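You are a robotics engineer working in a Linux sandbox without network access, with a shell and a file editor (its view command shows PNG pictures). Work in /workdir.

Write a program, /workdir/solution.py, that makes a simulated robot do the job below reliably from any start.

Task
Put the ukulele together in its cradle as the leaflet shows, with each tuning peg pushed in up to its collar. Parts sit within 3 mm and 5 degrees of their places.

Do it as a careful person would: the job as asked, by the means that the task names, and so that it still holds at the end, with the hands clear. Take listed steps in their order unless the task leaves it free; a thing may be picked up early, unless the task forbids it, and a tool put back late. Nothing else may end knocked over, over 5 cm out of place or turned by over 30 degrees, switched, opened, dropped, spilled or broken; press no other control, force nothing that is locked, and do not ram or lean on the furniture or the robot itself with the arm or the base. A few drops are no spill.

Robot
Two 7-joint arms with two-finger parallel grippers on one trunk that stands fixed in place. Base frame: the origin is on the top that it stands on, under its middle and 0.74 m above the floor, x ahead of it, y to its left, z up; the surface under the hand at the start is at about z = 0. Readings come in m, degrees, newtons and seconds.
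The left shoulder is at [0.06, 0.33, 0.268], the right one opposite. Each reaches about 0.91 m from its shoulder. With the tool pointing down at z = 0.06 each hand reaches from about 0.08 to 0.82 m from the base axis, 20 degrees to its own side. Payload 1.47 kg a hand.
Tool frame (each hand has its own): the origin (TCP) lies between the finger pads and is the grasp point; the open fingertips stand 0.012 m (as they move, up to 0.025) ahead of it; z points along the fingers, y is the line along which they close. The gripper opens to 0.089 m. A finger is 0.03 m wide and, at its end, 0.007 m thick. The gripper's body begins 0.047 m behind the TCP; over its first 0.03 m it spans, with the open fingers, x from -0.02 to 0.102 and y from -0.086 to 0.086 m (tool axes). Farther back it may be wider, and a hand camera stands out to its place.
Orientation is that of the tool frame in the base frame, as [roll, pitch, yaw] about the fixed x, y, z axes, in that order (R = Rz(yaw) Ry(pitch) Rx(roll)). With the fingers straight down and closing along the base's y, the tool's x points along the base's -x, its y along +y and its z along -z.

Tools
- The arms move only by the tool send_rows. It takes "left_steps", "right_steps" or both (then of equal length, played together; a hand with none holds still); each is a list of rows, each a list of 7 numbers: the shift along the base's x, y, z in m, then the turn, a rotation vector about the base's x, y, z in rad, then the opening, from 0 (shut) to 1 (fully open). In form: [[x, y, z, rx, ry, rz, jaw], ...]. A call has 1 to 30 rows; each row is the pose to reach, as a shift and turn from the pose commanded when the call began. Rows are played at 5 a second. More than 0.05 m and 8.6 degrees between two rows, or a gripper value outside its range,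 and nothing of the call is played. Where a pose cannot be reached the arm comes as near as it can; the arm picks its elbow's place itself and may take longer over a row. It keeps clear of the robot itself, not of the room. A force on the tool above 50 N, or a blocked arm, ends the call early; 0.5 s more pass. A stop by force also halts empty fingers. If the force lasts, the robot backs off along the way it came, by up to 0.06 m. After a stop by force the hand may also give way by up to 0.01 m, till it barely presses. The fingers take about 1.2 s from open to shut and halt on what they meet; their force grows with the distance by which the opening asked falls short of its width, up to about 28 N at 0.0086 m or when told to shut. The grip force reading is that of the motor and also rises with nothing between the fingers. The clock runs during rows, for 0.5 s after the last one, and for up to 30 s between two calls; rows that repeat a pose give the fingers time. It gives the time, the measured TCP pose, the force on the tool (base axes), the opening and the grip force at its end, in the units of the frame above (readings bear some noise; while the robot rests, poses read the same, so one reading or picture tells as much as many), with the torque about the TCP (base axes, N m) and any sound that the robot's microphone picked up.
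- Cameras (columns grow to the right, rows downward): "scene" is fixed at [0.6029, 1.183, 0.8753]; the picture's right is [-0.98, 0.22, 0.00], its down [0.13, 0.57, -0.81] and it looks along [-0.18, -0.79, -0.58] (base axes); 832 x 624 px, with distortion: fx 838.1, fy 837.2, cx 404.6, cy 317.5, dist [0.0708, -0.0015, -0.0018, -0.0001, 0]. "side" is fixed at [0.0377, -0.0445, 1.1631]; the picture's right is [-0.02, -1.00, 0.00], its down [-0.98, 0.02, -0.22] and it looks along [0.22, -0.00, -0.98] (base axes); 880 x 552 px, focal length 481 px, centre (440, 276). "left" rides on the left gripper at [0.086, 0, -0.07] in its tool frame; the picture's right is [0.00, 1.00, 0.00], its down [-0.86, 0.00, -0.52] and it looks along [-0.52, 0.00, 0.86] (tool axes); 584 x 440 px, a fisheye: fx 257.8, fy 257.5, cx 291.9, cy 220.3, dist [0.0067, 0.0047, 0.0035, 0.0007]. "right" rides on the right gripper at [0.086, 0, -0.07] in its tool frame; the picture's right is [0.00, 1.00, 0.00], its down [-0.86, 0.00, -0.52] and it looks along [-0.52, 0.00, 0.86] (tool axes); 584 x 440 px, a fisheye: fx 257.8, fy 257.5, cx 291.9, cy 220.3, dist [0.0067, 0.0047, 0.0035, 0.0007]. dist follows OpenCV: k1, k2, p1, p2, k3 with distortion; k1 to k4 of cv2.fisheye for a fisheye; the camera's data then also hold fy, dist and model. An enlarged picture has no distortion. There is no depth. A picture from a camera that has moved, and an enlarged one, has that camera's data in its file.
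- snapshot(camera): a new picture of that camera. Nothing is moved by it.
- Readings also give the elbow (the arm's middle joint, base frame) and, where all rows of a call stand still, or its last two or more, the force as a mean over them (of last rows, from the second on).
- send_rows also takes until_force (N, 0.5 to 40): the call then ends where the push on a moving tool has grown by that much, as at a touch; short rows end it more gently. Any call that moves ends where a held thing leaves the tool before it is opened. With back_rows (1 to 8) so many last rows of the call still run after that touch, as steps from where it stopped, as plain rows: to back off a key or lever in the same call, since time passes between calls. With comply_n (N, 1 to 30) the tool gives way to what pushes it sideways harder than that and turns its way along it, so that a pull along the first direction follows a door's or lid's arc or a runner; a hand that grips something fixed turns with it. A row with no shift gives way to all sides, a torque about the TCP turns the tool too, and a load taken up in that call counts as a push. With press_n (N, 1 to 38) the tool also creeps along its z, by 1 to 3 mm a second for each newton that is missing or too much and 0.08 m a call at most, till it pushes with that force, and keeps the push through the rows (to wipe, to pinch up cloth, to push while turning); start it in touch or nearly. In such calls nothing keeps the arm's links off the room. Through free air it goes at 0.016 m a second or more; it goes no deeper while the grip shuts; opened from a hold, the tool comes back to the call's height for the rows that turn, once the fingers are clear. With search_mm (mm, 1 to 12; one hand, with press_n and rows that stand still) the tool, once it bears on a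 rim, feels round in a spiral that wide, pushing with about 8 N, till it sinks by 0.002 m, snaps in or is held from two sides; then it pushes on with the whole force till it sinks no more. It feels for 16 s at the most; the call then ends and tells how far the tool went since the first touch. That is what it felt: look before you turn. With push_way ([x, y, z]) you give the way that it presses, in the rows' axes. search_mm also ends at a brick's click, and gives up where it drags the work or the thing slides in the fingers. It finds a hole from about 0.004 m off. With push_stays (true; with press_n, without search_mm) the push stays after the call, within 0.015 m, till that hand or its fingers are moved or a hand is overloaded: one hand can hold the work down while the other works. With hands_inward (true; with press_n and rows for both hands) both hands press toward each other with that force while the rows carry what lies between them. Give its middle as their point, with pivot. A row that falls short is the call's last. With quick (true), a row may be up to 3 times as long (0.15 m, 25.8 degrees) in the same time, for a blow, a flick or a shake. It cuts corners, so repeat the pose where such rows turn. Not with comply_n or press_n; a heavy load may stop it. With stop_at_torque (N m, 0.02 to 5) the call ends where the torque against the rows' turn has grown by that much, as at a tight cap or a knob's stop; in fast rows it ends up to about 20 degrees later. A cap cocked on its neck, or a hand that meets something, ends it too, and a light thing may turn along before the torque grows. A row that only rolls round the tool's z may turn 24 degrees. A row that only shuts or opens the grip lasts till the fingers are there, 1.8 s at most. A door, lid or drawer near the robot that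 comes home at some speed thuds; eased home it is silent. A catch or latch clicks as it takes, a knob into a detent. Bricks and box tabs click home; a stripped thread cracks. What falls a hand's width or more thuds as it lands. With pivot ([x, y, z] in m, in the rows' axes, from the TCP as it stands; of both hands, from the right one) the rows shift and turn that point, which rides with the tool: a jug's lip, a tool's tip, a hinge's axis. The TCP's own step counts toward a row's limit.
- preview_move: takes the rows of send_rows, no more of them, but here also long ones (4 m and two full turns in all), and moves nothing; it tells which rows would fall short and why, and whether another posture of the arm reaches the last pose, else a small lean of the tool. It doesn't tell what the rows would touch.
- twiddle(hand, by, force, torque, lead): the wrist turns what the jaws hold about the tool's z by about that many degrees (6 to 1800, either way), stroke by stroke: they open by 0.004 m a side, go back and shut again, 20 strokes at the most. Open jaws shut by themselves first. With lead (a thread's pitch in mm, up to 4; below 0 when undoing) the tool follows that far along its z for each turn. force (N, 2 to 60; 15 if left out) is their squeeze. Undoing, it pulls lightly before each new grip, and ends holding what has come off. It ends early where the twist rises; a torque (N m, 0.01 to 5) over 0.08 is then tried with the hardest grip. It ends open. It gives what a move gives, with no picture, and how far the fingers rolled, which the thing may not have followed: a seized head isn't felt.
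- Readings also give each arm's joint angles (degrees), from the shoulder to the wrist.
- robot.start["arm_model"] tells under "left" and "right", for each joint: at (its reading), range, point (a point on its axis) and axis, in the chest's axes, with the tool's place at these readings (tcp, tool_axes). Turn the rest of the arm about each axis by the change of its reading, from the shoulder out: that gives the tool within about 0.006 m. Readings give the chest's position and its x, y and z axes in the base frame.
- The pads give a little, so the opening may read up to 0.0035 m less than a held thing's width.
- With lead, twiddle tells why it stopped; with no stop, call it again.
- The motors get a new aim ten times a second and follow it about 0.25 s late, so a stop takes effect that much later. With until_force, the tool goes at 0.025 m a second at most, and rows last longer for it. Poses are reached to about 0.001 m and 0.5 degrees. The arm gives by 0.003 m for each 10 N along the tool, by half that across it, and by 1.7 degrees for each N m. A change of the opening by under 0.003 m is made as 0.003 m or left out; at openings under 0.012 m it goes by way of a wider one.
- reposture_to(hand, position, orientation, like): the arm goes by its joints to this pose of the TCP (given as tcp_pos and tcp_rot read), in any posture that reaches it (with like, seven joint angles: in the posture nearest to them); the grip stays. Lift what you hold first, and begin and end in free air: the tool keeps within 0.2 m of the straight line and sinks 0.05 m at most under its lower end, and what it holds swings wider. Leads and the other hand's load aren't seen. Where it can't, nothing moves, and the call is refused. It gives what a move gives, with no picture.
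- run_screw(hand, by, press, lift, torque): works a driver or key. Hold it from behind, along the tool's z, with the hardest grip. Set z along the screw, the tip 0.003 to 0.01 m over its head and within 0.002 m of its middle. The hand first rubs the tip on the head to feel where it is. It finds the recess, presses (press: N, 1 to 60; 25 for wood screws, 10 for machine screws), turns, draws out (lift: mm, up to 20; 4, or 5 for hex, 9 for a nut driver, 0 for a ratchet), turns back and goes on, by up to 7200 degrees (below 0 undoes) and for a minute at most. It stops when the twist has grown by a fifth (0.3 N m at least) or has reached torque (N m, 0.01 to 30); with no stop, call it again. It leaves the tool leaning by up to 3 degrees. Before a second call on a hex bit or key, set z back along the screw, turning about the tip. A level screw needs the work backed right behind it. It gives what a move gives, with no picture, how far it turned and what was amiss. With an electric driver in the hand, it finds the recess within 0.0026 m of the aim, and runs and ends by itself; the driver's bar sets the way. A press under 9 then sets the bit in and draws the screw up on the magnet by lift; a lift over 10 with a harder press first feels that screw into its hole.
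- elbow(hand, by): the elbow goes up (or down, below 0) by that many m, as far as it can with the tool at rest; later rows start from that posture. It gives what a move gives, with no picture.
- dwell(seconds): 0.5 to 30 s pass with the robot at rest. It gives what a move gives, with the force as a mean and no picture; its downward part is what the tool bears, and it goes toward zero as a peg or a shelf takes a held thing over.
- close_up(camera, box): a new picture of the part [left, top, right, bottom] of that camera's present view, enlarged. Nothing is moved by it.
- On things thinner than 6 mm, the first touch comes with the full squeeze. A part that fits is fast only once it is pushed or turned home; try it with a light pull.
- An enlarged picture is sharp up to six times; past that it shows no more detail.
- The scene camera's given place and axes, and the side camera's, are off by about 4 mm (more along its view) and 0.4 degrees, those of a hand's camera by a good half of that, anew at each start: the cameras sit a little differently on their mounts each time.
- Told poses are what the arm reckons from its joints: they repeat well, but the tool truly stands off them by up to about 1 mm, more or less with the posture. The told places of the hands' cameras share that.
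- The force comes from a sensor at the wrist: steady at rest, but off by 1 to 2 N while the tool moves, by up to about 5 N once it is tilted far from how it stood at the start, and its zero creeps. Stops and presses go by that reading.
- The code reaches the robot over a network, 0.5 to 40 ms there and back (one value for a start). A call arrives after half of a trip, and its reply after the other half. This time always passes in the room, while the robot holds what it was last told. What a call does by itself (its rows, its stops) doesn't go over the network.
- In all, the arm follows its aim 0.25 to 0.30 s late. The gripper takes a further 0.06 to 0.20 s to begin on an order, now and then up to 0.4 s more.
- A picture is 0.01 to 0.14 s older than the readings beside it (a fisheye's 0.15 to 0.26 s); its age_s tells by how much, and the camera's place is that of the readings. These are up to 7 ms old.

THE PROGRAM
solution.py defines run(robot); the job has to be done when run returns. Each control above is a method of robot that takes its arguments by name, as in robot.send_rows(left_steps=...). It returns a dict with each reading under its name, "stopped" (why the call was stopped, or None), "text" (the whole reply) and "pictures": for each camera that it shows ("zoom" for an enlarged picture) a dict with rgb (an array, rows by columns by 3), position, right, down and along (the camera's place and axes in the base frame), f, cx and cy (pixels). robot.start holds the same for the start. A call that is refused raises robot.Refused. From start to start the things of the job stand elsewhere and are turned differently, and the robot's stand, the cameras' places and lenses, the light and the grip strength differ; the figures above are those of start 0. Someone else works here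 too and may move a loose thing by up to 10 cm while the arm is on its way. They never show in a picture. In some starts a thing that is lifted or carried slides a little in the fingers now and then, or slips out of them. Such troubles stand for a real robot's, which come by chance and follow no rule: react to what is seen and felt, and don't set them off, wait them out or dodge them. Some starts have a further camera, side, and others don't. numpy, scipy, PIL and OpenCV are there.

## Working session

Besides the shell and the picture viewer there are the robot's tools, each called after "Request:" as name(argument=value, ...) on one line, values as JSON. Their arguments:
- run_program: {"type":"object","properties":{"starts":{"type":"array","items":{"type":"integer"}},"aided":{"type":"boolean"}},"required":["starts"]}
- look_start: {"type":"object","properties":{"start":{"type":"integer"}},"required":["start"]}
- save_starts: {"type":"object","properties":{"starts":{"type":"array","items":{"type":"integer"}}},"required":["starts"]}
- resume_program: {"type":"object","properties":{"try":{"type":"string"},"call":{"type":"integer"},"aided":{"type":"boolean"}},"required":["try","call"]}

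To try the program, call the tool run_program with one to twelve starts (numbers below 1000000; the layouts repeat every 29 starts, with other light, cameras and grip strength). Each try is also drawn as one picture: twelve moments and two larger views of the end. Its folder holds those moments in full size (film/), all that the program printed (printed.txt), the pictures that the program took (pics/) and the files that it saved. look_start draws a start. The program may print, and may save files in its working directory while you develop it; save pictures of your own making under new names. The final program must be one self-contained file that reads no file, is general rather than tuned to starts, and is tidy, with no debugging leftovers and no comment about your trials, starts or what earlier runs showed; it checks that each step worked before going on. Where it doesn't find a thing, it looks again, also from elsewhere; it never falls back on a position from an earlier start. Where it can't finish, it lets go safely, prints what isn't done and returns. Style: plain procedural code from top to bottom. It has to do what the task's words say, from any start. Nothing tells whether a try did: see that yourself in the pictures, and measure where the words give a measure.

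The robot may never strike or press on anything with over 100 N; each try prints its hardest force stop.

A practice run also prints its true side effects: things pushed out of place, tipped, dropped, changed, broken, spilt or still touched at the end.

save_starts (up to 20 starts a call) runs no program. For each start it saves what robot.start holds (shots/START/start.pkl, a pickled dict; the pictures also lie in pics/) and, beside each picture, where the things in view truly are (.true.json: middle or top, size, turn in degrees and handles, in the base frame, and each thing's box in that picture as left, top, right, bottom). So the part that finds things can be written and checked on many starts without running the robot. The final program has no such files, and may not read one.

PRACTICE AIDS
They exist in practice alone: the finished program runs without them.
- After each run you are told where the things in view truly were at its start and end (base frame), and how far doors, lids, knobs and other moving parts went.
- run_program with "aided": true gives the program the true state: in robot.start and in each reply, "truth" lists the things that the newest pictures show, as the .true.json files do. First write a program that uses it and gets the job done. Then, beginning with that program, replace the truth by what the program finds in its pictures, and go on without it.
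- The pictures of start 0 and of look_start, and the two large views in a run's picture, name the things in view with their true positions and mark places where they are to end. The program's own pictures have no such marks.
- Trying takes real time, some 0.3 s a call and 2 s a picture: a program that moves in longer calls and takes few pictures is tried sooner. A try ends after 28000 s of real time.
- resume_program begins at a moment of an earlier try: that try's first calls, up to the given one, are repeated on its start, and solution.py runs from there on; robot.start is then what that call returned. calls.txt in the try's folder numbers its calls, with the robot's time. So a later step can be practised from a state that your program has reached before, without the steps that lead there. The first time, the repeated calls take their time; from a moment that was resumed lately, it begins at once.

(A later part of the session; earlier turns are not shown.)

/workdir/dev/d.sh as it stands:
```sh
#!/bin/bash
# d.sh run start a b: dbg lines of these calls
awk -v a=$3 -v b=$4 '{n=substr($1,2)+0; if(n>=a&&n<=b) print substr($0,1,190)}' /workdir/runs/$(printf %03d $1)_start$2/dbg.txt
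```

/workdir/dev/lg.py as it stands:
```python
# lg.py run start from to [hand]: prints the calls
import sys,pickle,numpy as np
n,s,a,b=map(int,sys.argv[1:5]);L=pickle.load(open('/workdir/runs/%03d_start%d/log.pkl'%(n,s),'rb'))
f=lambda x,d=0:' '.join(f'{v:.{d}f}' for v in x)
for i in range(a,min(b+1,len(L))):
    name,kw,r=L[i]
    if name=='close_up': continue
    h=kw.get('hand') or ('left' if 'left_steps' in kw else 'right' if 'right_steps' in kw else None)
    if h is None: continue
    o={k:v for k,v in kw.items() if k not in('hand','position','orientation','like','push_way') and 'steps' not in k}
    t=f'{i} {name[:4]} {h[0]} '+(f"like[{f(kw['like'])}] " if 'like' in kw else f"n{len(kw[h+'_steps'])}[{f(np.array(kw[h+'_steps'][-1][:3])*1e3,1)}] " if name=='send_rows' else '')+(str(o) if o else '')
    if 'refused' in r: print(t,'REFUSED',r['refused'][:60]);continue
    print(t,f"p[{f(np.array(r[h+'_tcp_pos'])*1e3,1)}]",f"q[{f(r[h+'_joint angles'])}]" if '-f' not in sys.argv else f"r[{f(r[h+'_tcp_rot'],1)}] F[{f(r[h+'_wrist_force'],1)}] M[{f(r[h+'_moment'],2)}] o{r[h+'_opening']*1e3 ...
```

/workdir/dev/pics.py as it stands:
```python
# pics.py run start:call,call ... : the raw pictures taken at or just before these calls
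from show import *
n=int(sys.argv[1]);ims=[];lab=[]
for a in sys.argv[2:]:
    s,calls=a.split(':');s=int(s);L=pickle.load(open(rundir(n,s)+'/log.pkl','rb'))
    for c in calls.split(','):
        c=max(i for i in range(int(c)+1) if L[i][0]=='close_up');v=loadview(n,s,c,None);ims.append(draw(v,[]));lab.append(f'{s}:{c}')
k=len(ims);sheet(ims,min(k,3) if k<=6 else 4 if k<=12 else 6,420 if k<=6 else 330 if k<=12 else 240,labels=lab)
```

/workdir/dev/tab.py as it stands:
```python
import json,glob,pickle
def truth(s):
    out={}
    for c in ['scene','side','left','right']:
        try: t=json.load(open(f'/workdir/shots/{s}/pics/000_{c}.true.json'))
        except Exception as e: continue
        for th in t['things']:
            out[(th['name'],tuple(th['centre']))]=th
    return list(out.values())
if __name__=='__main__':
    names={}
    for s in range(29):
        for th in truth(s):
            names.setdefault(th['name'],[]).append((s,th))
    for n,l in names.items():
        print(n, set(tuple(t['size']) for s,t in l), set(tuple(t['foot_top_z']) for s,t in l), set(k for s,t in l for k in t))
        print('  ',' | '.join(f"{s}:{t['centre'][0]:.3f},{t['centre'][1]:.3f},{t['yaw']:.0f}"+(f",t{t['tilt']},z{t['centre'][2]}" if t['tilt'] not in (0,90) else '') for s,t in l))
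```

View /workdir/tmp/a.png

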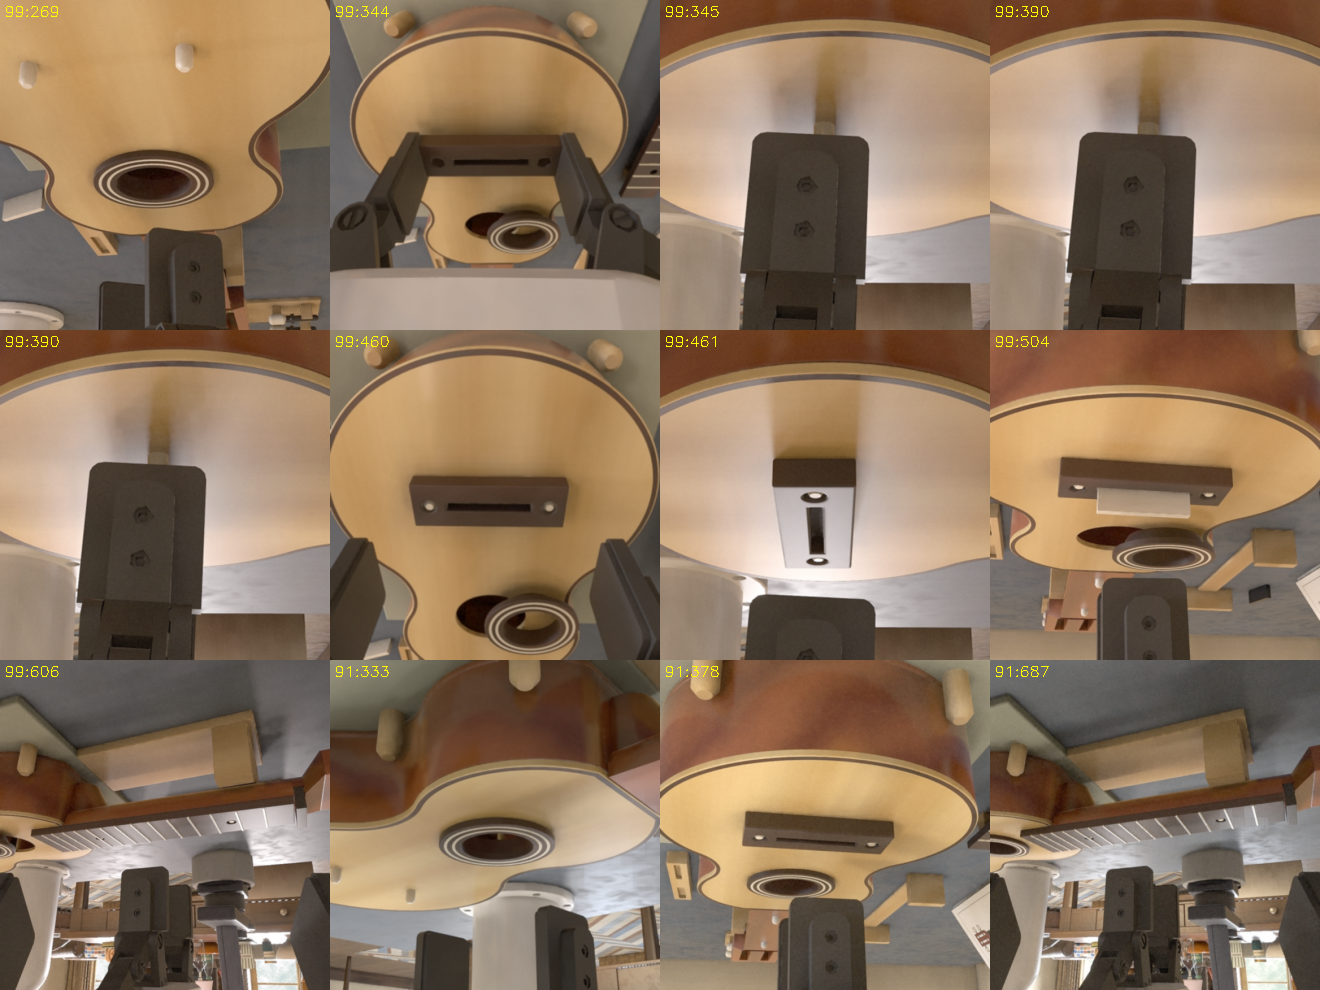

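```bash
cd /workdir/dev && ./d.sh 22 99 269 344 | cut -c1-150; python3 lg.py 22 99 318 343 -f | cut -c1-170; python3 pics.py 22 99:288,291,294,316,322,326,330,334,338,341 91:593,640
```

```text
[269] sight 2 [0.85 0.92] host [-0.05 -0.11 0.08 -0.02 0.01 -0.01] part [0.43 1.11 3.42 0.3 0.22 0.19]
[269] RESULT rosette -0.36 [0.25 0.58 -0.42 -0.14 0.07 -0.12]
[271] plan bridge right True 3.74 2.56 72 81.0 [0.0 0.0 12.26][180.0 0.0 90.0] [45.0 52.0 2.0 74.0 -2.0 54.0 -132.0]
[279] locate bridge 0.57 [522.7 146.8 9.23][0.02 0.0 88.68] moved [1.09 0.42]
[279] TROUBLE the bridge is not where it was seen @ install/fetch/pick_up/inspect/locate/miss
[295] found bridge [(0.73, [523.0, 147.0, 4.0]), (0.24, [464.0, 164.0, 19.0])]
[295] plan bridge right True 3.63 2.56 72 81.0 [0.0 0.0 12.26][180.0 0.0 90.0] [45.0 53.0 1.0 72.0 -2.0 55.0 -132.0]
[305] locate bridge 0.7 [524.51 147.78 5.9][-2.57 0.0 88.67] moved [3.22 2.66]
[305] plan bridge right True 4.21 3.26 72 81.0 [0.0 0.0 14.51][180.0 0.0 90.0] [48.0 52.0 -2.0 75.0 -0.0 51.0 -132.0]
[310] grasped 71.9 72 [-0.1 -0.1 -0.1]
[312] held 0.6 [-4.11 -0.22 2.62 0.3 -0.7 0.1]
[317] sight 1 [0.88 0.7] host [0.32 0.16 0.75 0.05 -0.03 -0.03] part [0.78 -0.28 -2.45 0.24 4.25 0.31]
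[323] sight 2 [0.85 0.66] host [-0.0 0.14 -0.18 0.08 0.0 -0.02] part [0.72 0.07 -0.14 -0.11 -0.23 -0.1]
[326] sight 2 [0.83 0.69] host [0.14 -0.16 0.06 -0.01 -0.02 0.01] part [-0.5 0.11 0.12 -0.03 -0.1 0.0]
[328] SAYS stopped in row 11 (right hand): touch
[328] fed 5.99 of 8.4 [0.34 0.51 5.94 -0.1 -0.12 0.04]
[330] sight 2 [0.83 0.63] host [-0.05 -0.03 -0.0 -0.02 -0.01 -0.02] part [-0.54 -0.03 0.23 -0.12 -0.34 -0.16]
[330] seen 5.85 [0.37 -0.01 5.74 -0.42 -0.21 0.21]
[331] SAYS stopped in row 4 (right hand): touch
[331] fed 5.85 of 8.4 [0.37 0.09 5.74 -0.42 -0.21 0.21]
[332] felt 4.8 [-0.5 -0.1 2.5]
[334] sight 2 [0.47 0.66] host [0.08 -0.2 0.26 -0.11 -0.01 0.07] part [-0.1 0.3 -1.02 0.13 -0.03 -0.17]
[334] seen 5.53 [0.35 0.36 5.51 -0.35 0.03 0.3]
[338] sight 2 [0.53 0.72] host [-0.18 -0.24 0.05 0.0 0.0 0.04] part [0.39 -0.07 -0.7 0.15 0.09 0.16]
[341] sight 2 [0.53 0.67] host [-0.07 -0.19 -0.09 0.04 0.02 0.05] part [0.2 -0.07 0.53 0.01 0.06 -0.06]
[343] fed 5.65 of 8.4 [0.09 0.22 5.64 0.35 -0.03 0.12]
318 send r n5[-69.4 0.6 -2.8]  p[320.1 236.0 140.4] r[179.6 3.8 90.3] F[-0.1 0.0 -0.4] M[0.00 -0.03 0.01] o71.9 
319 repo l like[-37 35 58 100 -15 94 28]  p[460.2 232.4 160.5] r[-179.9 35.1 0.0] F[-0.6 -0.3 -0.2] M[0.05 -0.08 -0.03] o88.3 
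321 send r n9[0.1 0.1 -34.0]  p[320.6 236.3 106.4] r[179.5 3.4 90.3] F[0.0 0.0 -0.2] M[0.00 -0.02 0.02] o71.9 
324 send r n4[-0.1 -0.7 -8.3]  p[320.1 234.9 97.6] r[179.5 3.4 90.3] F[-0.3 0.0 -0.2] M[0.01 -0.07 0.01] o71.9 
327 send r n4[0.0 0.5 -1.7]  p[320.1 236.0 96.6] r[179.5 3.4 90.3] F[-0.4 -0.1 -0.4] M[0.01 -0.08 0.02] o71.9 
328 send r n12[0.0 -0.1 -6.6] {'until_force': 3} p[320.5 236.3 91.8] r[179.5 3.4 90.3] F[0.0 0.2 0.5] M[0.02 -0.02 0.01] o71.9 stopped in row 11 (right hand): the force o
331 send r n14[-0.1 0.3 -8.2] {'until_force': 3} p[320.5 236.4 91.8] r[179.5 3.4 90.3] F[0.0 0.2 0.6] M[0.00 -0.02 0.01] o71.9 stopped in row 4 (right hand): the force on
332 send r n30[0.0 0.0 0.0] {'press_n': 3} p[320.3 236.5 90.8] r[179.6 3.4 90.3] F[-0.5 -0.1 2.5] M[-0.02 0.02 0.02] o71.9 
335 send r n7[0.0 0.0 8.9]  p[320.5 236.7 97.5] r[179.5 3.4 90.3] F[-0.2 0.1 -0.5] M[-0.02 -0.05 0.01] o71.9 
336 send r n4[-0.4 -0.4 7.7]  p[320.4 236.6 105.6] r[179.5 3.4 90.3] F[-0.4 0.1 -0.3] M[-0.02 -0.08 0.02] o71.9 
339 send r n4[-0.2 -0.8 -8.6]  p[320.0 235.2 97.4] r[179.3 2.9 90.3] F[-0.3 0.1 0.0] M[-0.01 -0.06 0.02] o71.9 
342 send r n4[-0.0 -0.3 -1.6]  p[320.1 235.0 96.0] r[179.3 2.9 90.3] F[-0.4 0.2 -0.3] M[-0.03 -0.06 0.02] o71.9 
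343 send r n12[-0.1 0.0 -6.6] {'until_force': 4} p[319.9 235.2 90.8] r[179.4 2.8 90.3] F[0.1 0.7 2.7] M[-0.01 0.02 0.00] o71.9 
```

View /workdir/tmp/a.png

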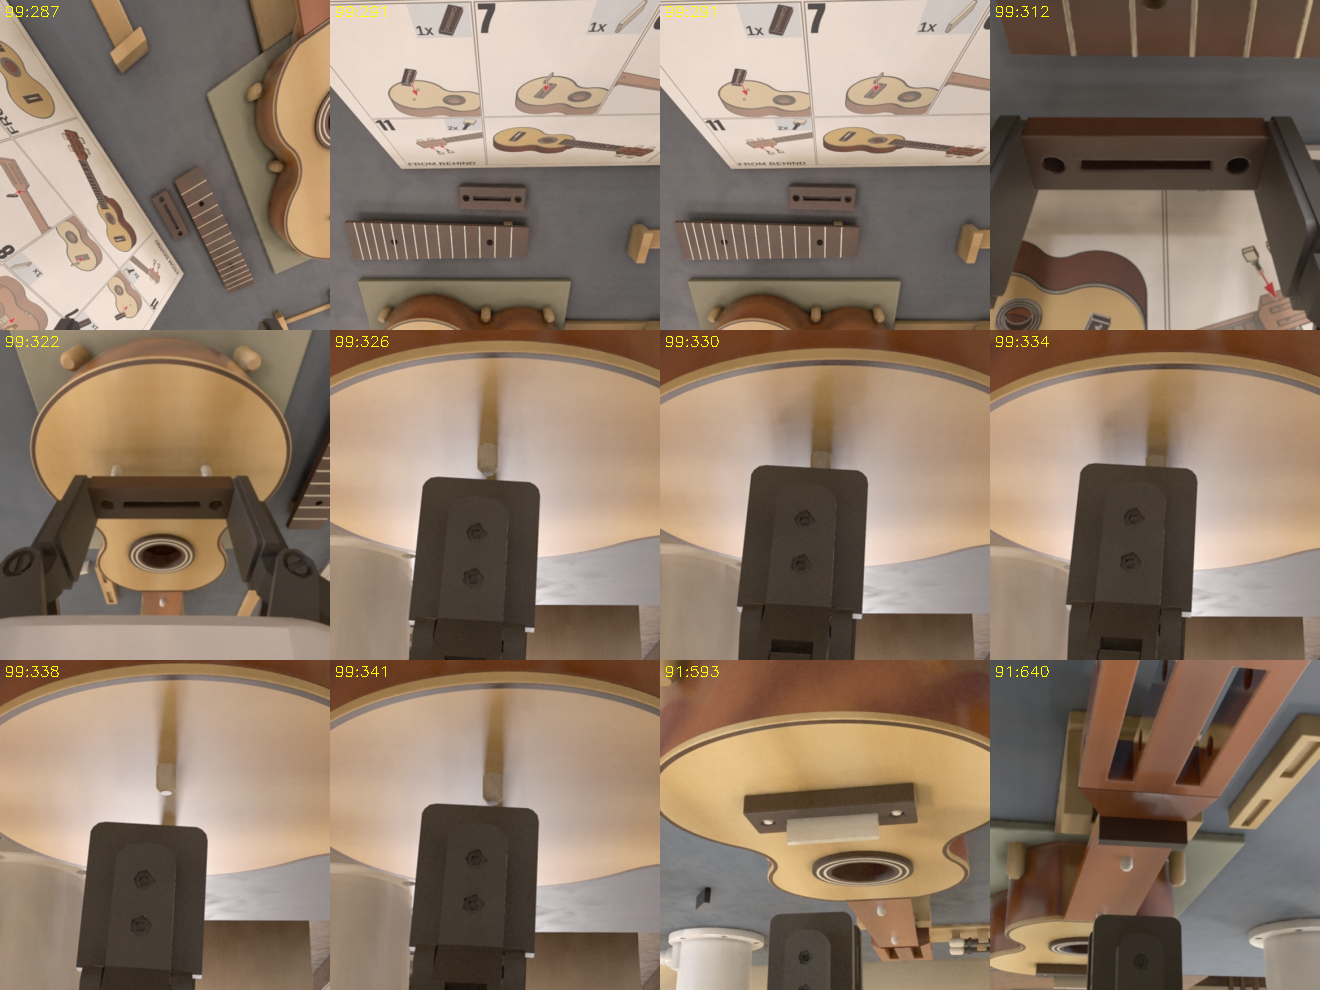

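```bash
cd /workdir/dev && ./d.sh 22 91 689 824 | grep -v "^.*squeeze" | cut -c1-170; ./d.sh 22 91 689 786 | grep squeeze | awk '{printf "%s:%.0f ", $3,$4}'; python3 pics.py 22 99:329,333 91:786,785,820,870,917 101:616,615,679,723 99:705
```

```text
[690] plan peg right True 8.93 0.0 21 30.0 [-19.5 0.0 20.93][180.0 0.0 180.0] [-51.0 -6.0 43.0 159.0 8.0 26.0 164.0]
[698] locate peg 0.78 [394.9 -386.46 19.61][-0.36 -0.06 0.29] moved [0.71 0.72]
[698] plan peg right True 8.54 0.0 21 30.0 [-19.5 0.0 20.93][180.0 0.0 180.0] [-47.0 -6.0 39.0 159.0 8.0 25.0 164.0]
[703] grasped 20.8 21 [-0.3 -0.6 -0.7]
[705] held 0.89 [0.02 0.52 0.04 -0.34 0.24 -0.17]
[710] sight 1 [0.79 0.84] host [-0.49 0.72 -0.06 -0.1 -0.11 -0.04] part [-0.06 0.16 -0.29 -0.06 -0.16 -0.11]
[712] stance left 5.18 [25.32 11.46 11.02][-157.93 42.82 105.41] [34.0 19.0 13.0 120.0 72.0 38.0 84.0]
[721] sight 2 [0.82 0.89] host [-0.08 0.22 -0.69 0.01 0.05 -0.38] part [0.4 0.06 0.25 0.05 0.09 0.2]
[724] sight 2 [0.84 0.9] host [0.02 -0.05 -0.24 -0.01 0.01 -0.12] part [-0.34 0.09 0.07 -0.06 0.03 -0.0]
[733] unwound [-2.5 0.8 1.3] [0.4 0.5 -0.1]
[735] sight 2 [0.83 0.9] host [5.13 -1.06 0.99 -0.13 -0.12 0.42] part [-0.08 0.05 0.13 -0.02 -0.61 -0.06]
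[735] seen 20.22 [-20.22 0.67 -1.1 0.24 -0.51 -0.27]
[744] unwound [-3.6 1.9 1.1] [0.7 0.5 -0.1]
[746] sight 2 [0.67 0.9] host [1.31 -0.09 0.19 -0.03 -0.09 0.1] part [-0.04 -0.19 -0.35 0.3 -0.61 0.29]
[746] seen 13.32 [-13.31 -0.0 -1.47 -0.14 -1.23 -0.75]
[750] sight 2 [0.87 0.87] host [-2.47 -0.26 -0.95 -0.16 0.12 0.59] part [2.98 0.11 0.39 0.4 -0.37 0.69]
[750] stance right 1.89 [15.0 0.0 16.21][180.0 0.0 -0.0] [39.0 -41.0 8.0 167.0 6.0 54.0 -140.0]
[754] stance left 2.53 [16.97 0.0 15.58][-164.0 0.0 90.0] [55.0 34.0 -4.0 86.0 15.0 72.0 136.0]
[780] unwound [-4.4 2.5 0.1] [4.4 -1.3 -1.3]
[786] sight 2 [0.79 0.98] host [-3.14 1.34 -0.03 0.24 -0.09 -0.67] part [2.64 2.13 0.23 -0.07 -0.17 0.98]
[786] RESULT peg -0.47 [0.48 0.75 -0.2 -0.17 -0.07 -0.3]
[791] plan peg left True 6.14 1.26 21 30.0 [-29.5 0.0 -20.93][0.0 0.0 0.0] [71.0 63.0 1.0 51.0 -1.0 68.0 72.0]
[805] locate peg 0.79 [314.43 -331.65 19.17][-0.04 -0.64 0.25] moved [0.24 1.81]
[805] plan peg left True 4.84 0.25 21 30.0 [-24.5 0.0 20.93][180.0 0.0 -0.0] [71.0 61.0 1.0 55.0 -2.0 64.0 72.0]
[810] grasped 20.8 21 [0.0 0.1 0.4]
[812] held 0.86 [0.21 -0.25 -0.49 -0.97 0.1 -0.19]
[817] sight 1 [0.81 0.76] host [-0.95 -0.81 -0.07 0.06 0.07 -0.18] part [0.07 0.25 0.16 0.18 0.99 0.11]
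[819] stance right 6.85 [32.9 -14.04 7.79][150.17 56.35 -115.52] [-8.0 6.0 -5.0 142.0 57.0 77.0 48.0]
[824] TROUBLE the right arm did not arrive: None @ install/start_peg/stand_against/move/balk
0.0:0 0.0:0 0.0:1 0.89:1 2.39:3 3.59:4 5.59:5 7.39:5 0.0:0 -0.21:3 1.4:5 2.5:6 3.39:8 4.7:8 5.39:8 6.89:8 8.39:8 0.0:0 0.09:2 0.09:4 0.38:5 0.59:5 2.3:6 4.0:5 6.02:6 8.81:6 10.11:6 12.32:6 14.21:6 14.21:9 14.2:9 14.6:11 14.2:13 14.1:14 14.2:15 
```

View /workdir/tmp/a.png

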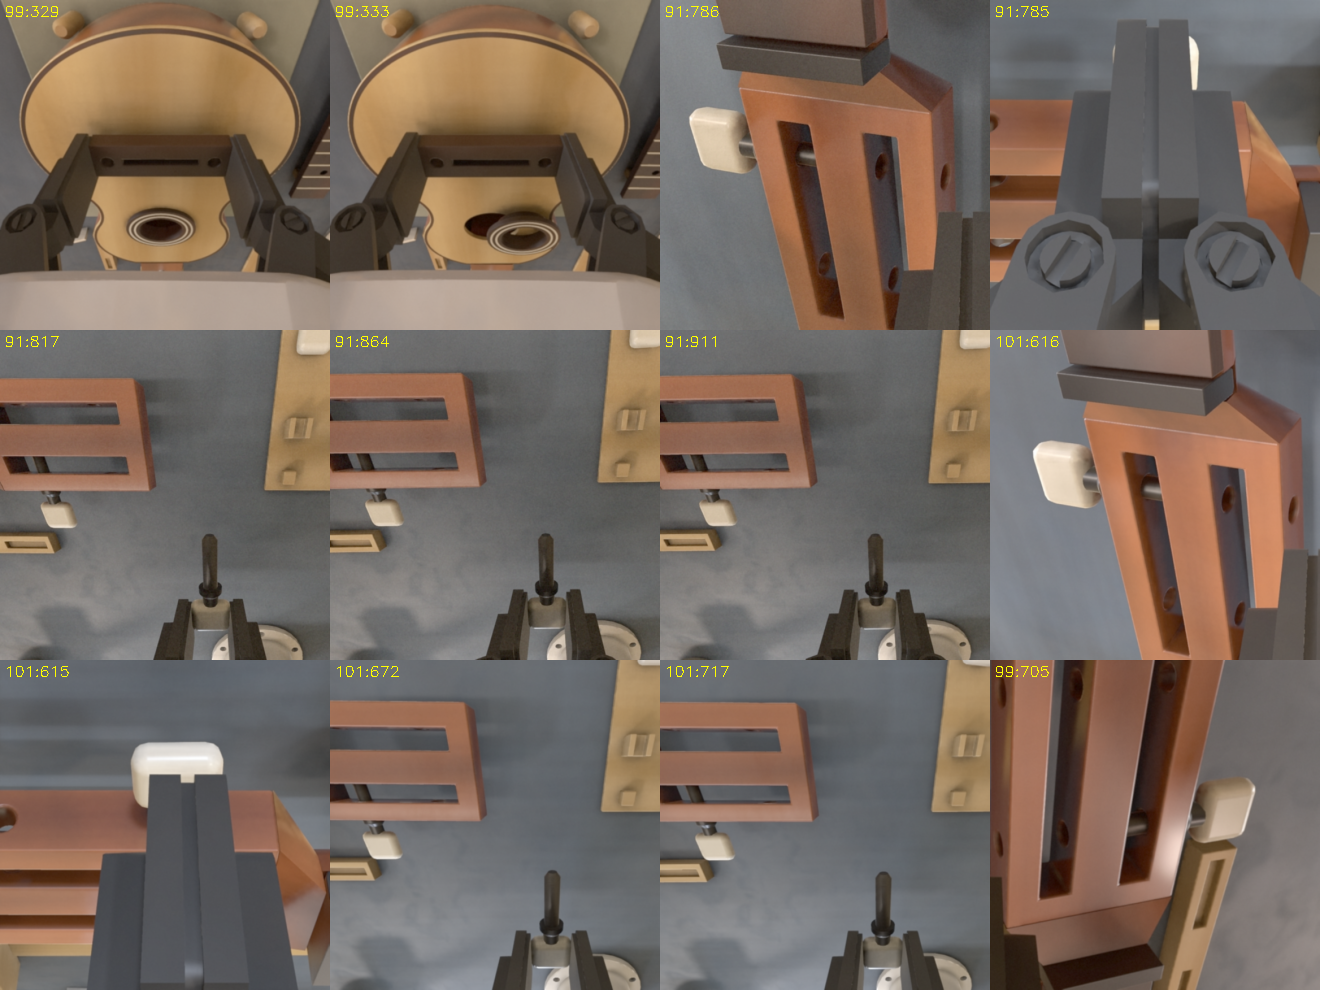

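```bash
cd /workdir/dev && python3 lg.py 22 91 819 824 -f | cut -c1-150; python3 lg.py 22 101 677 679 -f | cut -c1-150; ./d.sh 22 99 706 756 | grep -v squee| cut -c1-150;  ./d.sh 22 100 487 527 | cut -c1-150; ./d.sh 22 91 379 396 | cut -c1-150; for s in 99 101; do grep squeeze ../runs/022_start$s/dbg.txt | awk '{printf "%s:%.0f ", $3,$4}'; echo; done; cat fromshow.py; cat mock.py
```

```text
819 send l n11[0.1 -0.1 -71.4]  p[232.9 -200.5 68.7] r[-179.4 1.0 -0.2] F[-0.1 0.2 0.0] M[-0.02 -0.01 0.02] o20.8 
820 send r n3[0.0 0.0 0.0]  p[363.5 -330.5 512.2] r[-179.8 -0.1 0.1] F[-0.3 1.5 -0.6] M[-0.21 -0.03 0.02] o0.0 
821 repo r like[-93 0 79 142 55 80 53]  p[387.9 -214.9 164.8] r[149.8 56.2 -115.8] F[-1.9 1.0 0.3] M[-0.10 -0.12 -0.21] o0.0 
823 send r n6[0.2 0.1 -89.0]  p[388.5 -214.6 75.8] r[150.6 56.4 -114.9] F[-1.7 0.8 1.0] M[-0.17 -0.13 -0.20] o0.0 
824 send r n7[-0.0 -0.0 -20.0]  p[388.9 -209.7 62.5] r[154.5 50.6 -111.8] F[-3.5 13.6 38.4] M[-4.00 0.03 -0.47] o0.0 
678 send r n6[-0.1 -0.1 -88.4]  p[384.8 -234.1 76.2] r[150.3 56.1 -115.7] F[1.3 -0.1 1.5] M[-0.19 0.11 0.16] o0.0 
679 send r n6[0.1 -0.0 -20.0]  p[388.2 -238.6 65.5] r[152.8 53.3 -114.3] F[1.3 0.0 0.8] M[-0.11 0.12 0.16] o0.0 stopped in row 5 (right hand): the for
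[709] plan peg right False 6.62 0.35 21 30.0 [-19.5 0.0 21.93][180.0 0.0 -0.0] [-12.0 -21.0 -3.0 174.0 -3.0 27.0 -12.0]
[722] locate peg 0.83 [314.55 -388.82 19.54][-0.01 -0.09 -0.01] moved [0.26 0.54]
[722] plan peg right False 6.65 0.35 21 30.0 [-19.5 0.0 21.93][180.0 0.0 -0.0] [-17.0 -21.0 4.0 175.0 3.0 26.0 -16.0]
[727] grasped 21.1 21 [0.0 2.4 -1.2]
[729] held 0.82 [0.26 0.96 -0.33 0.13 0.29 -0.03]
[734] SAYS stopped in row 27 (right hand): touch
[736] plan peg left True 4.61 0.35 21 30.0 [-19.5 0.0 21.93][180.0 0.0 -0.0] [74.0 19.0 1.0 130.0 -1.0 31.0 -104.0]
[749] locate peg 0.81 [159.91 -121.6 4.67][-0.76 -2.96 -179.85] moved [1.93 3.27]
[749] plan peg left True 5.27 1.41 21 30.0 [-19.5 0.0 -24.93][0.0 0.0 0.0] [71.0 20.0 3.0 128.0 3.0 34.0 -108.0]
[754] grasped 20.8 21 [-0.2 0.1 0.5]
[756] held 0.87 [0.81 -0.56 -0.98 0.76 0.26 -0.12]
[756] TROUBLE the left arm cannot reach @ install/bring_to_seat/step_aside/travel/balk
[489] plan peg right False 8.62 1.75 54.5 63.5 [-0.8 -5.0 18.85][-180.0 0.0 -90.0] [-27.0 -2.0 24.0 160.0 2.0 19.0 84.0]
[497] locate peg 0.83 [391.4 -351.15 11.21][0.07 -3.08 0.21] moved [0.57 0.75]
[497] plan peg right False 8.26 2.1 54.5 63.5 [-0.8 -5.0 19.6][-180.0 0.0 -90.0] [-8.0 -2.0 4.0 160.0 1.0 19.0 84.0]
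[502] grasped 54.4 54.5 [-0.2 -0.3 0.7]
[504] held 0.82 [-0.48 1.04 0.46 -0.16 0.18 -0.2]
[509] SAYS stopped in row 29 (right hand): touch
[511] plan peg right True 5.75 0.35 21 30.0 [-19.5 0.0 21.93][180.0 0.0 180.0] [-10.0 17.0 -4.0 132.0 3.0 30.0 -16.0]
[520] locate peg 0.83 [477.87 -439.21 5.88][-0.28 -3.06 179.78] moved [1.93 3.03]
[520] plan peg right True 5.65 1.31 21 30.0 [-24.5 0.0 23.93][180.0 0.0 180.0] [-16.0 19.0 2.0 129.0 -2.0 35.0 -12.0]
[525] grasped 20.8 21 [-0.3 -0.3 0.5]
[527] held 0.93 [0.12 0.25 -1.02 -0.0 0.81 -0.29]
[527] TROUBLE the right arm cannot reach @ install/bring_to_seat/step_aside/travel/balk
[380] plan saddle right True 14.19 4.59 39 48.0 [-0.0 -5.29 -37.17][0.0 -30.0 -90.0] [69.0 -21.0 -7.0 175.0 14.0 56.0 16.0]
[389] locate saddle 0.73 [59.07 -215.81 16.13][-0.0 0.0 126.59] moved [1.12 2.94]
[389] plan saddle right True 14.51 4.59 39 48.0 [0.0 5.29 -37.17][0.0 -30.0 90.0] [48.0 -26.0 21.0 177.0 27.0 58.0 8.0]
[394] grasped 39.2 39 [0.4 2.3 -0.4]
[396] held 0.91 [-1.96 -0.36 3.09 -0.18 -0.01 -0.01]
[396] TROUBLE the right arm cannot reach @ install/bring_to_seat/step_aside/travel/balk
0.0:0 0.0:0 0.0:0 0.4:2 0.62:4 0.72:5 4.21:4 4.32:6 4.91:7 6.81:7 8.52:7 0.0:0 0.0:1 0.2:4 0.51:5 1.7:4 3.0:5 4.7:5 6.4:6 8.2:5 0.0:0 0.0:0 0.0:2 0.62:4 0.81:5 1.11:6 2.91:6 4.22:7 5.4:6 7.0:6 8.41:7 8.62:8 8.82:9 9.02:11 9.12:13 9.11:14 
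0.0:0 0.0:0 0.1:3 0.2:4 0.5:5 2.0:6 3.8:6 4.5:7 4.21:9 4.4:10 6.4:10 7.6:10 0.0:0 0.0:1 0.2:3 0.1:5 0.31:6 0.61:8 1.01:8 1.31:10 2.01:11 3.41:10 5.01:10 8.51:10 0.0:0 0.0:2 0.31:3 0.51:5 0.71:6 0.91:7 0.7:8 2.0:9 3.71:9 4.61:10 4.81:11 8.01:10 9.01:11 9.31:13 9.41:14 9.41:15 9.51:16 9.71:18 
# fromshow.py run start call: prints python that rebuilds a cell from show.pkl (for experiments with resume_program)
import sys,pickle,numpy as np,re
n,s,c=map(int,sys.argv[1:4]);d='/workdir/runs/%03d_start%d/'%(n,s)
L=pickle.load(open(d+'log.pkl','rb'));E=[e for e in pickle.load(open(d+'show.pkl','rb')) if e[0]==c]
T=[(e[3],e[4].tolist()) for e in E[::-1]]+[(a,p.tolist()) for a,p in E[0][5] if a!='cradle']
txt=open(d+'dbg.txt').read();num=lambda t:list(map(float,re.findall(r'-?[\d.]+',t)))
M={h:num(re.search('calibrated %s \\S+ (\\[.*?\\]\\[.*?\\])'%h,txt).group(1)) for h in('left','right')}
print(f'''

def old_cell(robot):
    robot.start = dict(robot.start, arm_model={L[0][2]['arm_model']!r}); robot.start.update(robot.dwell(seconds=0.5)); robot.start['chest position'] = {L[0][2]['chest position']!r}
    cell = new_cell(robot); cell.near, cell.far = np.reshape({num(re.search('table (.*)',txt).group(1))}, (2, 2))
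    for arm in cell.arms: arm.mount = nudged(np.eye(4), np.array({M!r}[arm.name]) * spread(1, 1))
    for name, pose in {T!r}:
        t = next(t for t in cell.things if t.name == name and t.strayed); t.pose, t.strayed = np.array(pose), False
    return cell
''')
print('resume call',c-sum('refused' in x[2] for x in L[:c+1]),file=sys.stderr)
# kinematic stand-in for the robot, with perfect vision: checks planning on all layouts.  mock.py half [layouts] [-v]
from t7 import *
from tab import truth
for _f in sorted(glob.glob('/workdir/src/[e-z]*.py')): exec(compile(open(_f).read(),_f,'exec'))
import time,traceback
VERB='-v' in sys.argv
OUT=[]
def dbg(*a):
    t=' '.join(str(np.round(x,2).tolist()) if isinstance(x,(np.ndarray,float)) else str(x) for x in a)
    if VERB: print(t[:200])
    if a[0]=='plan' and len(a)>2 and not sys._getframe(2).f_locals['looked']: pass
    elif a[0]=='plan' and len(a)>2: OUT.append(f"{a[1][:3]}:{a[2][0]}{'' if a[3] in (True,'seat') else '*'+str(a[3])[:1]}{a[4]:.0f}")
    elif a[0]=='stance' and a[2]>5: OUT.append(f'/{a[1][0]}{a[2]:.0f}')
    elif a[0] in ('TROUBLE','plan'): OUT.append("<"+t.replace("TROUBLE ","").replace("install/","").replace("fetch/","")+">")
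def dbg_show(*a): pass
class Refused(Exception): pass
class Mock:
    Refused=Refused
    def __init__(s,n):
        s.start=pickle.load(open(f'/workdir/shots/{n}/start.pkl','rb'));s.r={k:v for k,v in s.start.items() if k.startswith(HANDS)};s.n=0;s.held={}
    def put(s,h,T,q):
        s.r[h+'_tcp_pos']=T[:3,3].tolist();s.r[h+'_tcp_rot']=Rotation.from_matrix(T[:3,:3]).as_euler('xyz',degrees=True);s.r[h+'_joint angles']=q
    def arm(s,h): return s.cell.arms[HANDS.index(h)]
    def dwell(s,**k): s.n+=1;return dict(s.r)
    def reposture_to(s,hand,position,orientation,like):
        s.n+=1;T=shift(*position);T[:3,:3]=Rotation.from_euler('xyz',orientation,degrees=True).as_matrix();s.put(hand,T,like);return dict(s.r)
    def send_rows(s,**k):
        s.n+=1;h='left' if 'left_steps' in k else 'right';a=s.arm(h);R=np.array(k[h+'_steps']);assert len(R)<=30
        d=np.diff(np.vstack([np.zeros(7),R]),axis=0);assert norm(d[:,:3]).max()<=.05 and norm(d[:,3:6]).max()<=8.6*DEG
        T=a.aim;ld=a.load
        if ld is not None and 'until_force' in k:
            P=T@a.hold;S=min((p for _,p in seats_of(ld)),key=lambda p:gap(p,P)[1]);w=S[:3,0] if ld.name=='peg' else -UP;o=(P-S)[:3,3]@w
            if gap(S,P)[0]<15 and o>0: T=shift(*-w*o)@T
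            T=shift(z=max(0,-apply(P,ld.kind.hull)[:,2].min()))@T
        J=postures(a,T,0.5);st=None
        if not len(J) or bend_between(a.joints,J).min()>100: st='mock: falls short'
        else: s.put(h,T,J[norm(J-a.joints).argmin()])
        s.r[h+'_opening']=R[-1,6]*.089 if R[-1,6]>0 else s.held.get(h,0)*1e-3
        if R[-1,6]>0: s.held.pop(h,None)
        return dict(s.r,stopped=st)
def true_pose(t):
    n=NAMES[t['name']];k=KINDS[n];yaw=t['yaw']+(90 if n in('brace','bridge','saddle','string guide','peg') else 0);R=turn('z',yaw)
    if n in('saddle','string guide','brace') and t['tilt']>60: R=R@turn('x',90)
    if n=='leaflet': return shift(*t['centre'][:2])@R@shift(0,-.0965)
    return shift(*t['centre'])@R@shift(*-k.middle)
def survey(cell):
    cell.robot.cell=cell;tr=truth(LAY);b=[t for t in tr if t['name']=='ukulele body'][0]['centre']
    sweep(cell)
    for t in tr:
        th=[x for x in cell.things if x.name==NAMES[t['name']] and x.pose is None]
        if th: th[0].pose=true_pose(t)
    for x in cell.things:
        if x.name=='rack': x.pose=shift(b[0]+.035,b[1]-.54,.0045)
        if x.name=='holder': x.pose=shift(b[0]-.0855,b[1]-.2305,.012)@turn('z',-90)
        if x.name=='body': x.pose=x.home=shift(b[0],b[1],.06)@turn('z',-90)
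    cell.things=[x for x in cell.things if x.pose is not None]
    for x in cell.things: x.strayed=False
    cell.near=np.array([-.06,b[1]-.755]);cell.far=np.array([b[0]+.45,b[1]+.47])
    g=np.array(corners(np.arange(-6,int(cell.far[0]*100))/100,np.arange(int(cell.near[1]*100),int(cell.far[1]*100))/100,[0]))
    occ=np.vstack([apply(p,thinned(m.skin,.008)) for m,p in screens_for(cell)]+[corners([b[0]+.155],np.arange(b[1]-.42,b[1]+.12,.005),[0])])
    from scipy.spatial import cKDTree
    cell.bare=g[(cKDTree(occ[:,:2]).query(g[:,:2])[0]>.008)&(cdist(g[:,:2],[(0,0),(.06,.33),(.06,-.33)]).min(1)>.065)]
    for a in cell.arms[::-1]: circle_over(cell,[a],apply(named(cell,'body')[0].pose,KINDS['body'].hull))
    circle_over(cell,cell.arms,apply(named(cell,'rack')[0].pose,KINDS['rack'].hull))
def picture(*a,**k): return None
def locate(*a,**k): pass
def clutter(*a): return 0
def refit(g,*a): return [altered(x,score=1) for x in g]
def squeeze(cell,arm,peg,distance,most): glide(cell,arm,shift(*way_in(peg)*min(distance,still_out(peg))*MM)@arm.aim)
def sight_seat(*a,**k): pass
_set_jaw=set_jaw
def set_jaw(cell,arm,opening):
    f=sys._getframe(1).f_locals
    if opening==0 and 'width' in f: cell.robot.held[arm.name]=f['width']
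    _set_jaw(cell,arm,opening)
if os.path.exists('/workdir/dev/mock_extra.py'): exec(open('/workdir/dev/mock_extra.py').read())
if __name__=='__main__':
  lays=[int(a) for a in sys.argv[2:] if a.isdigit()] or range(29)
  for LAY in lays[int(sys.argv[1])::2]:
    OUT.clear();t0=time.time();m=Mock(LAY)
    try: run(m)
    except Exception: print(traceback.format_exc()[-600:])
    print(LAY,f'{time.time()-t0:.0f}s',m.n,' '.join(k for k,_ in itertools.groupby(OUT))[:400],flush=True)
```

```bash
cd /workdir; cd dev; python3 show.py 21 100:290; cp ../tmp/a.png ../tmp/b.png; python3 - <<'EOF'
import cv2,numpy as np,glob
a=cv2.imread('/workdir/tmp/b.png');f=sorted(glob.glob('/workdir/runs/022_start91/film/*'))
b=[cv2.imread(x) for x in f[8:10]];h=a.shape[0]
b=[cv2.resize(x,(500,375)) for x in b]
cv2.imwrite('/workdir/tmp/a.png',np.vstack([a[:,:1000],np.hstack(b)]))
EOF
```

```text
(no output)
```

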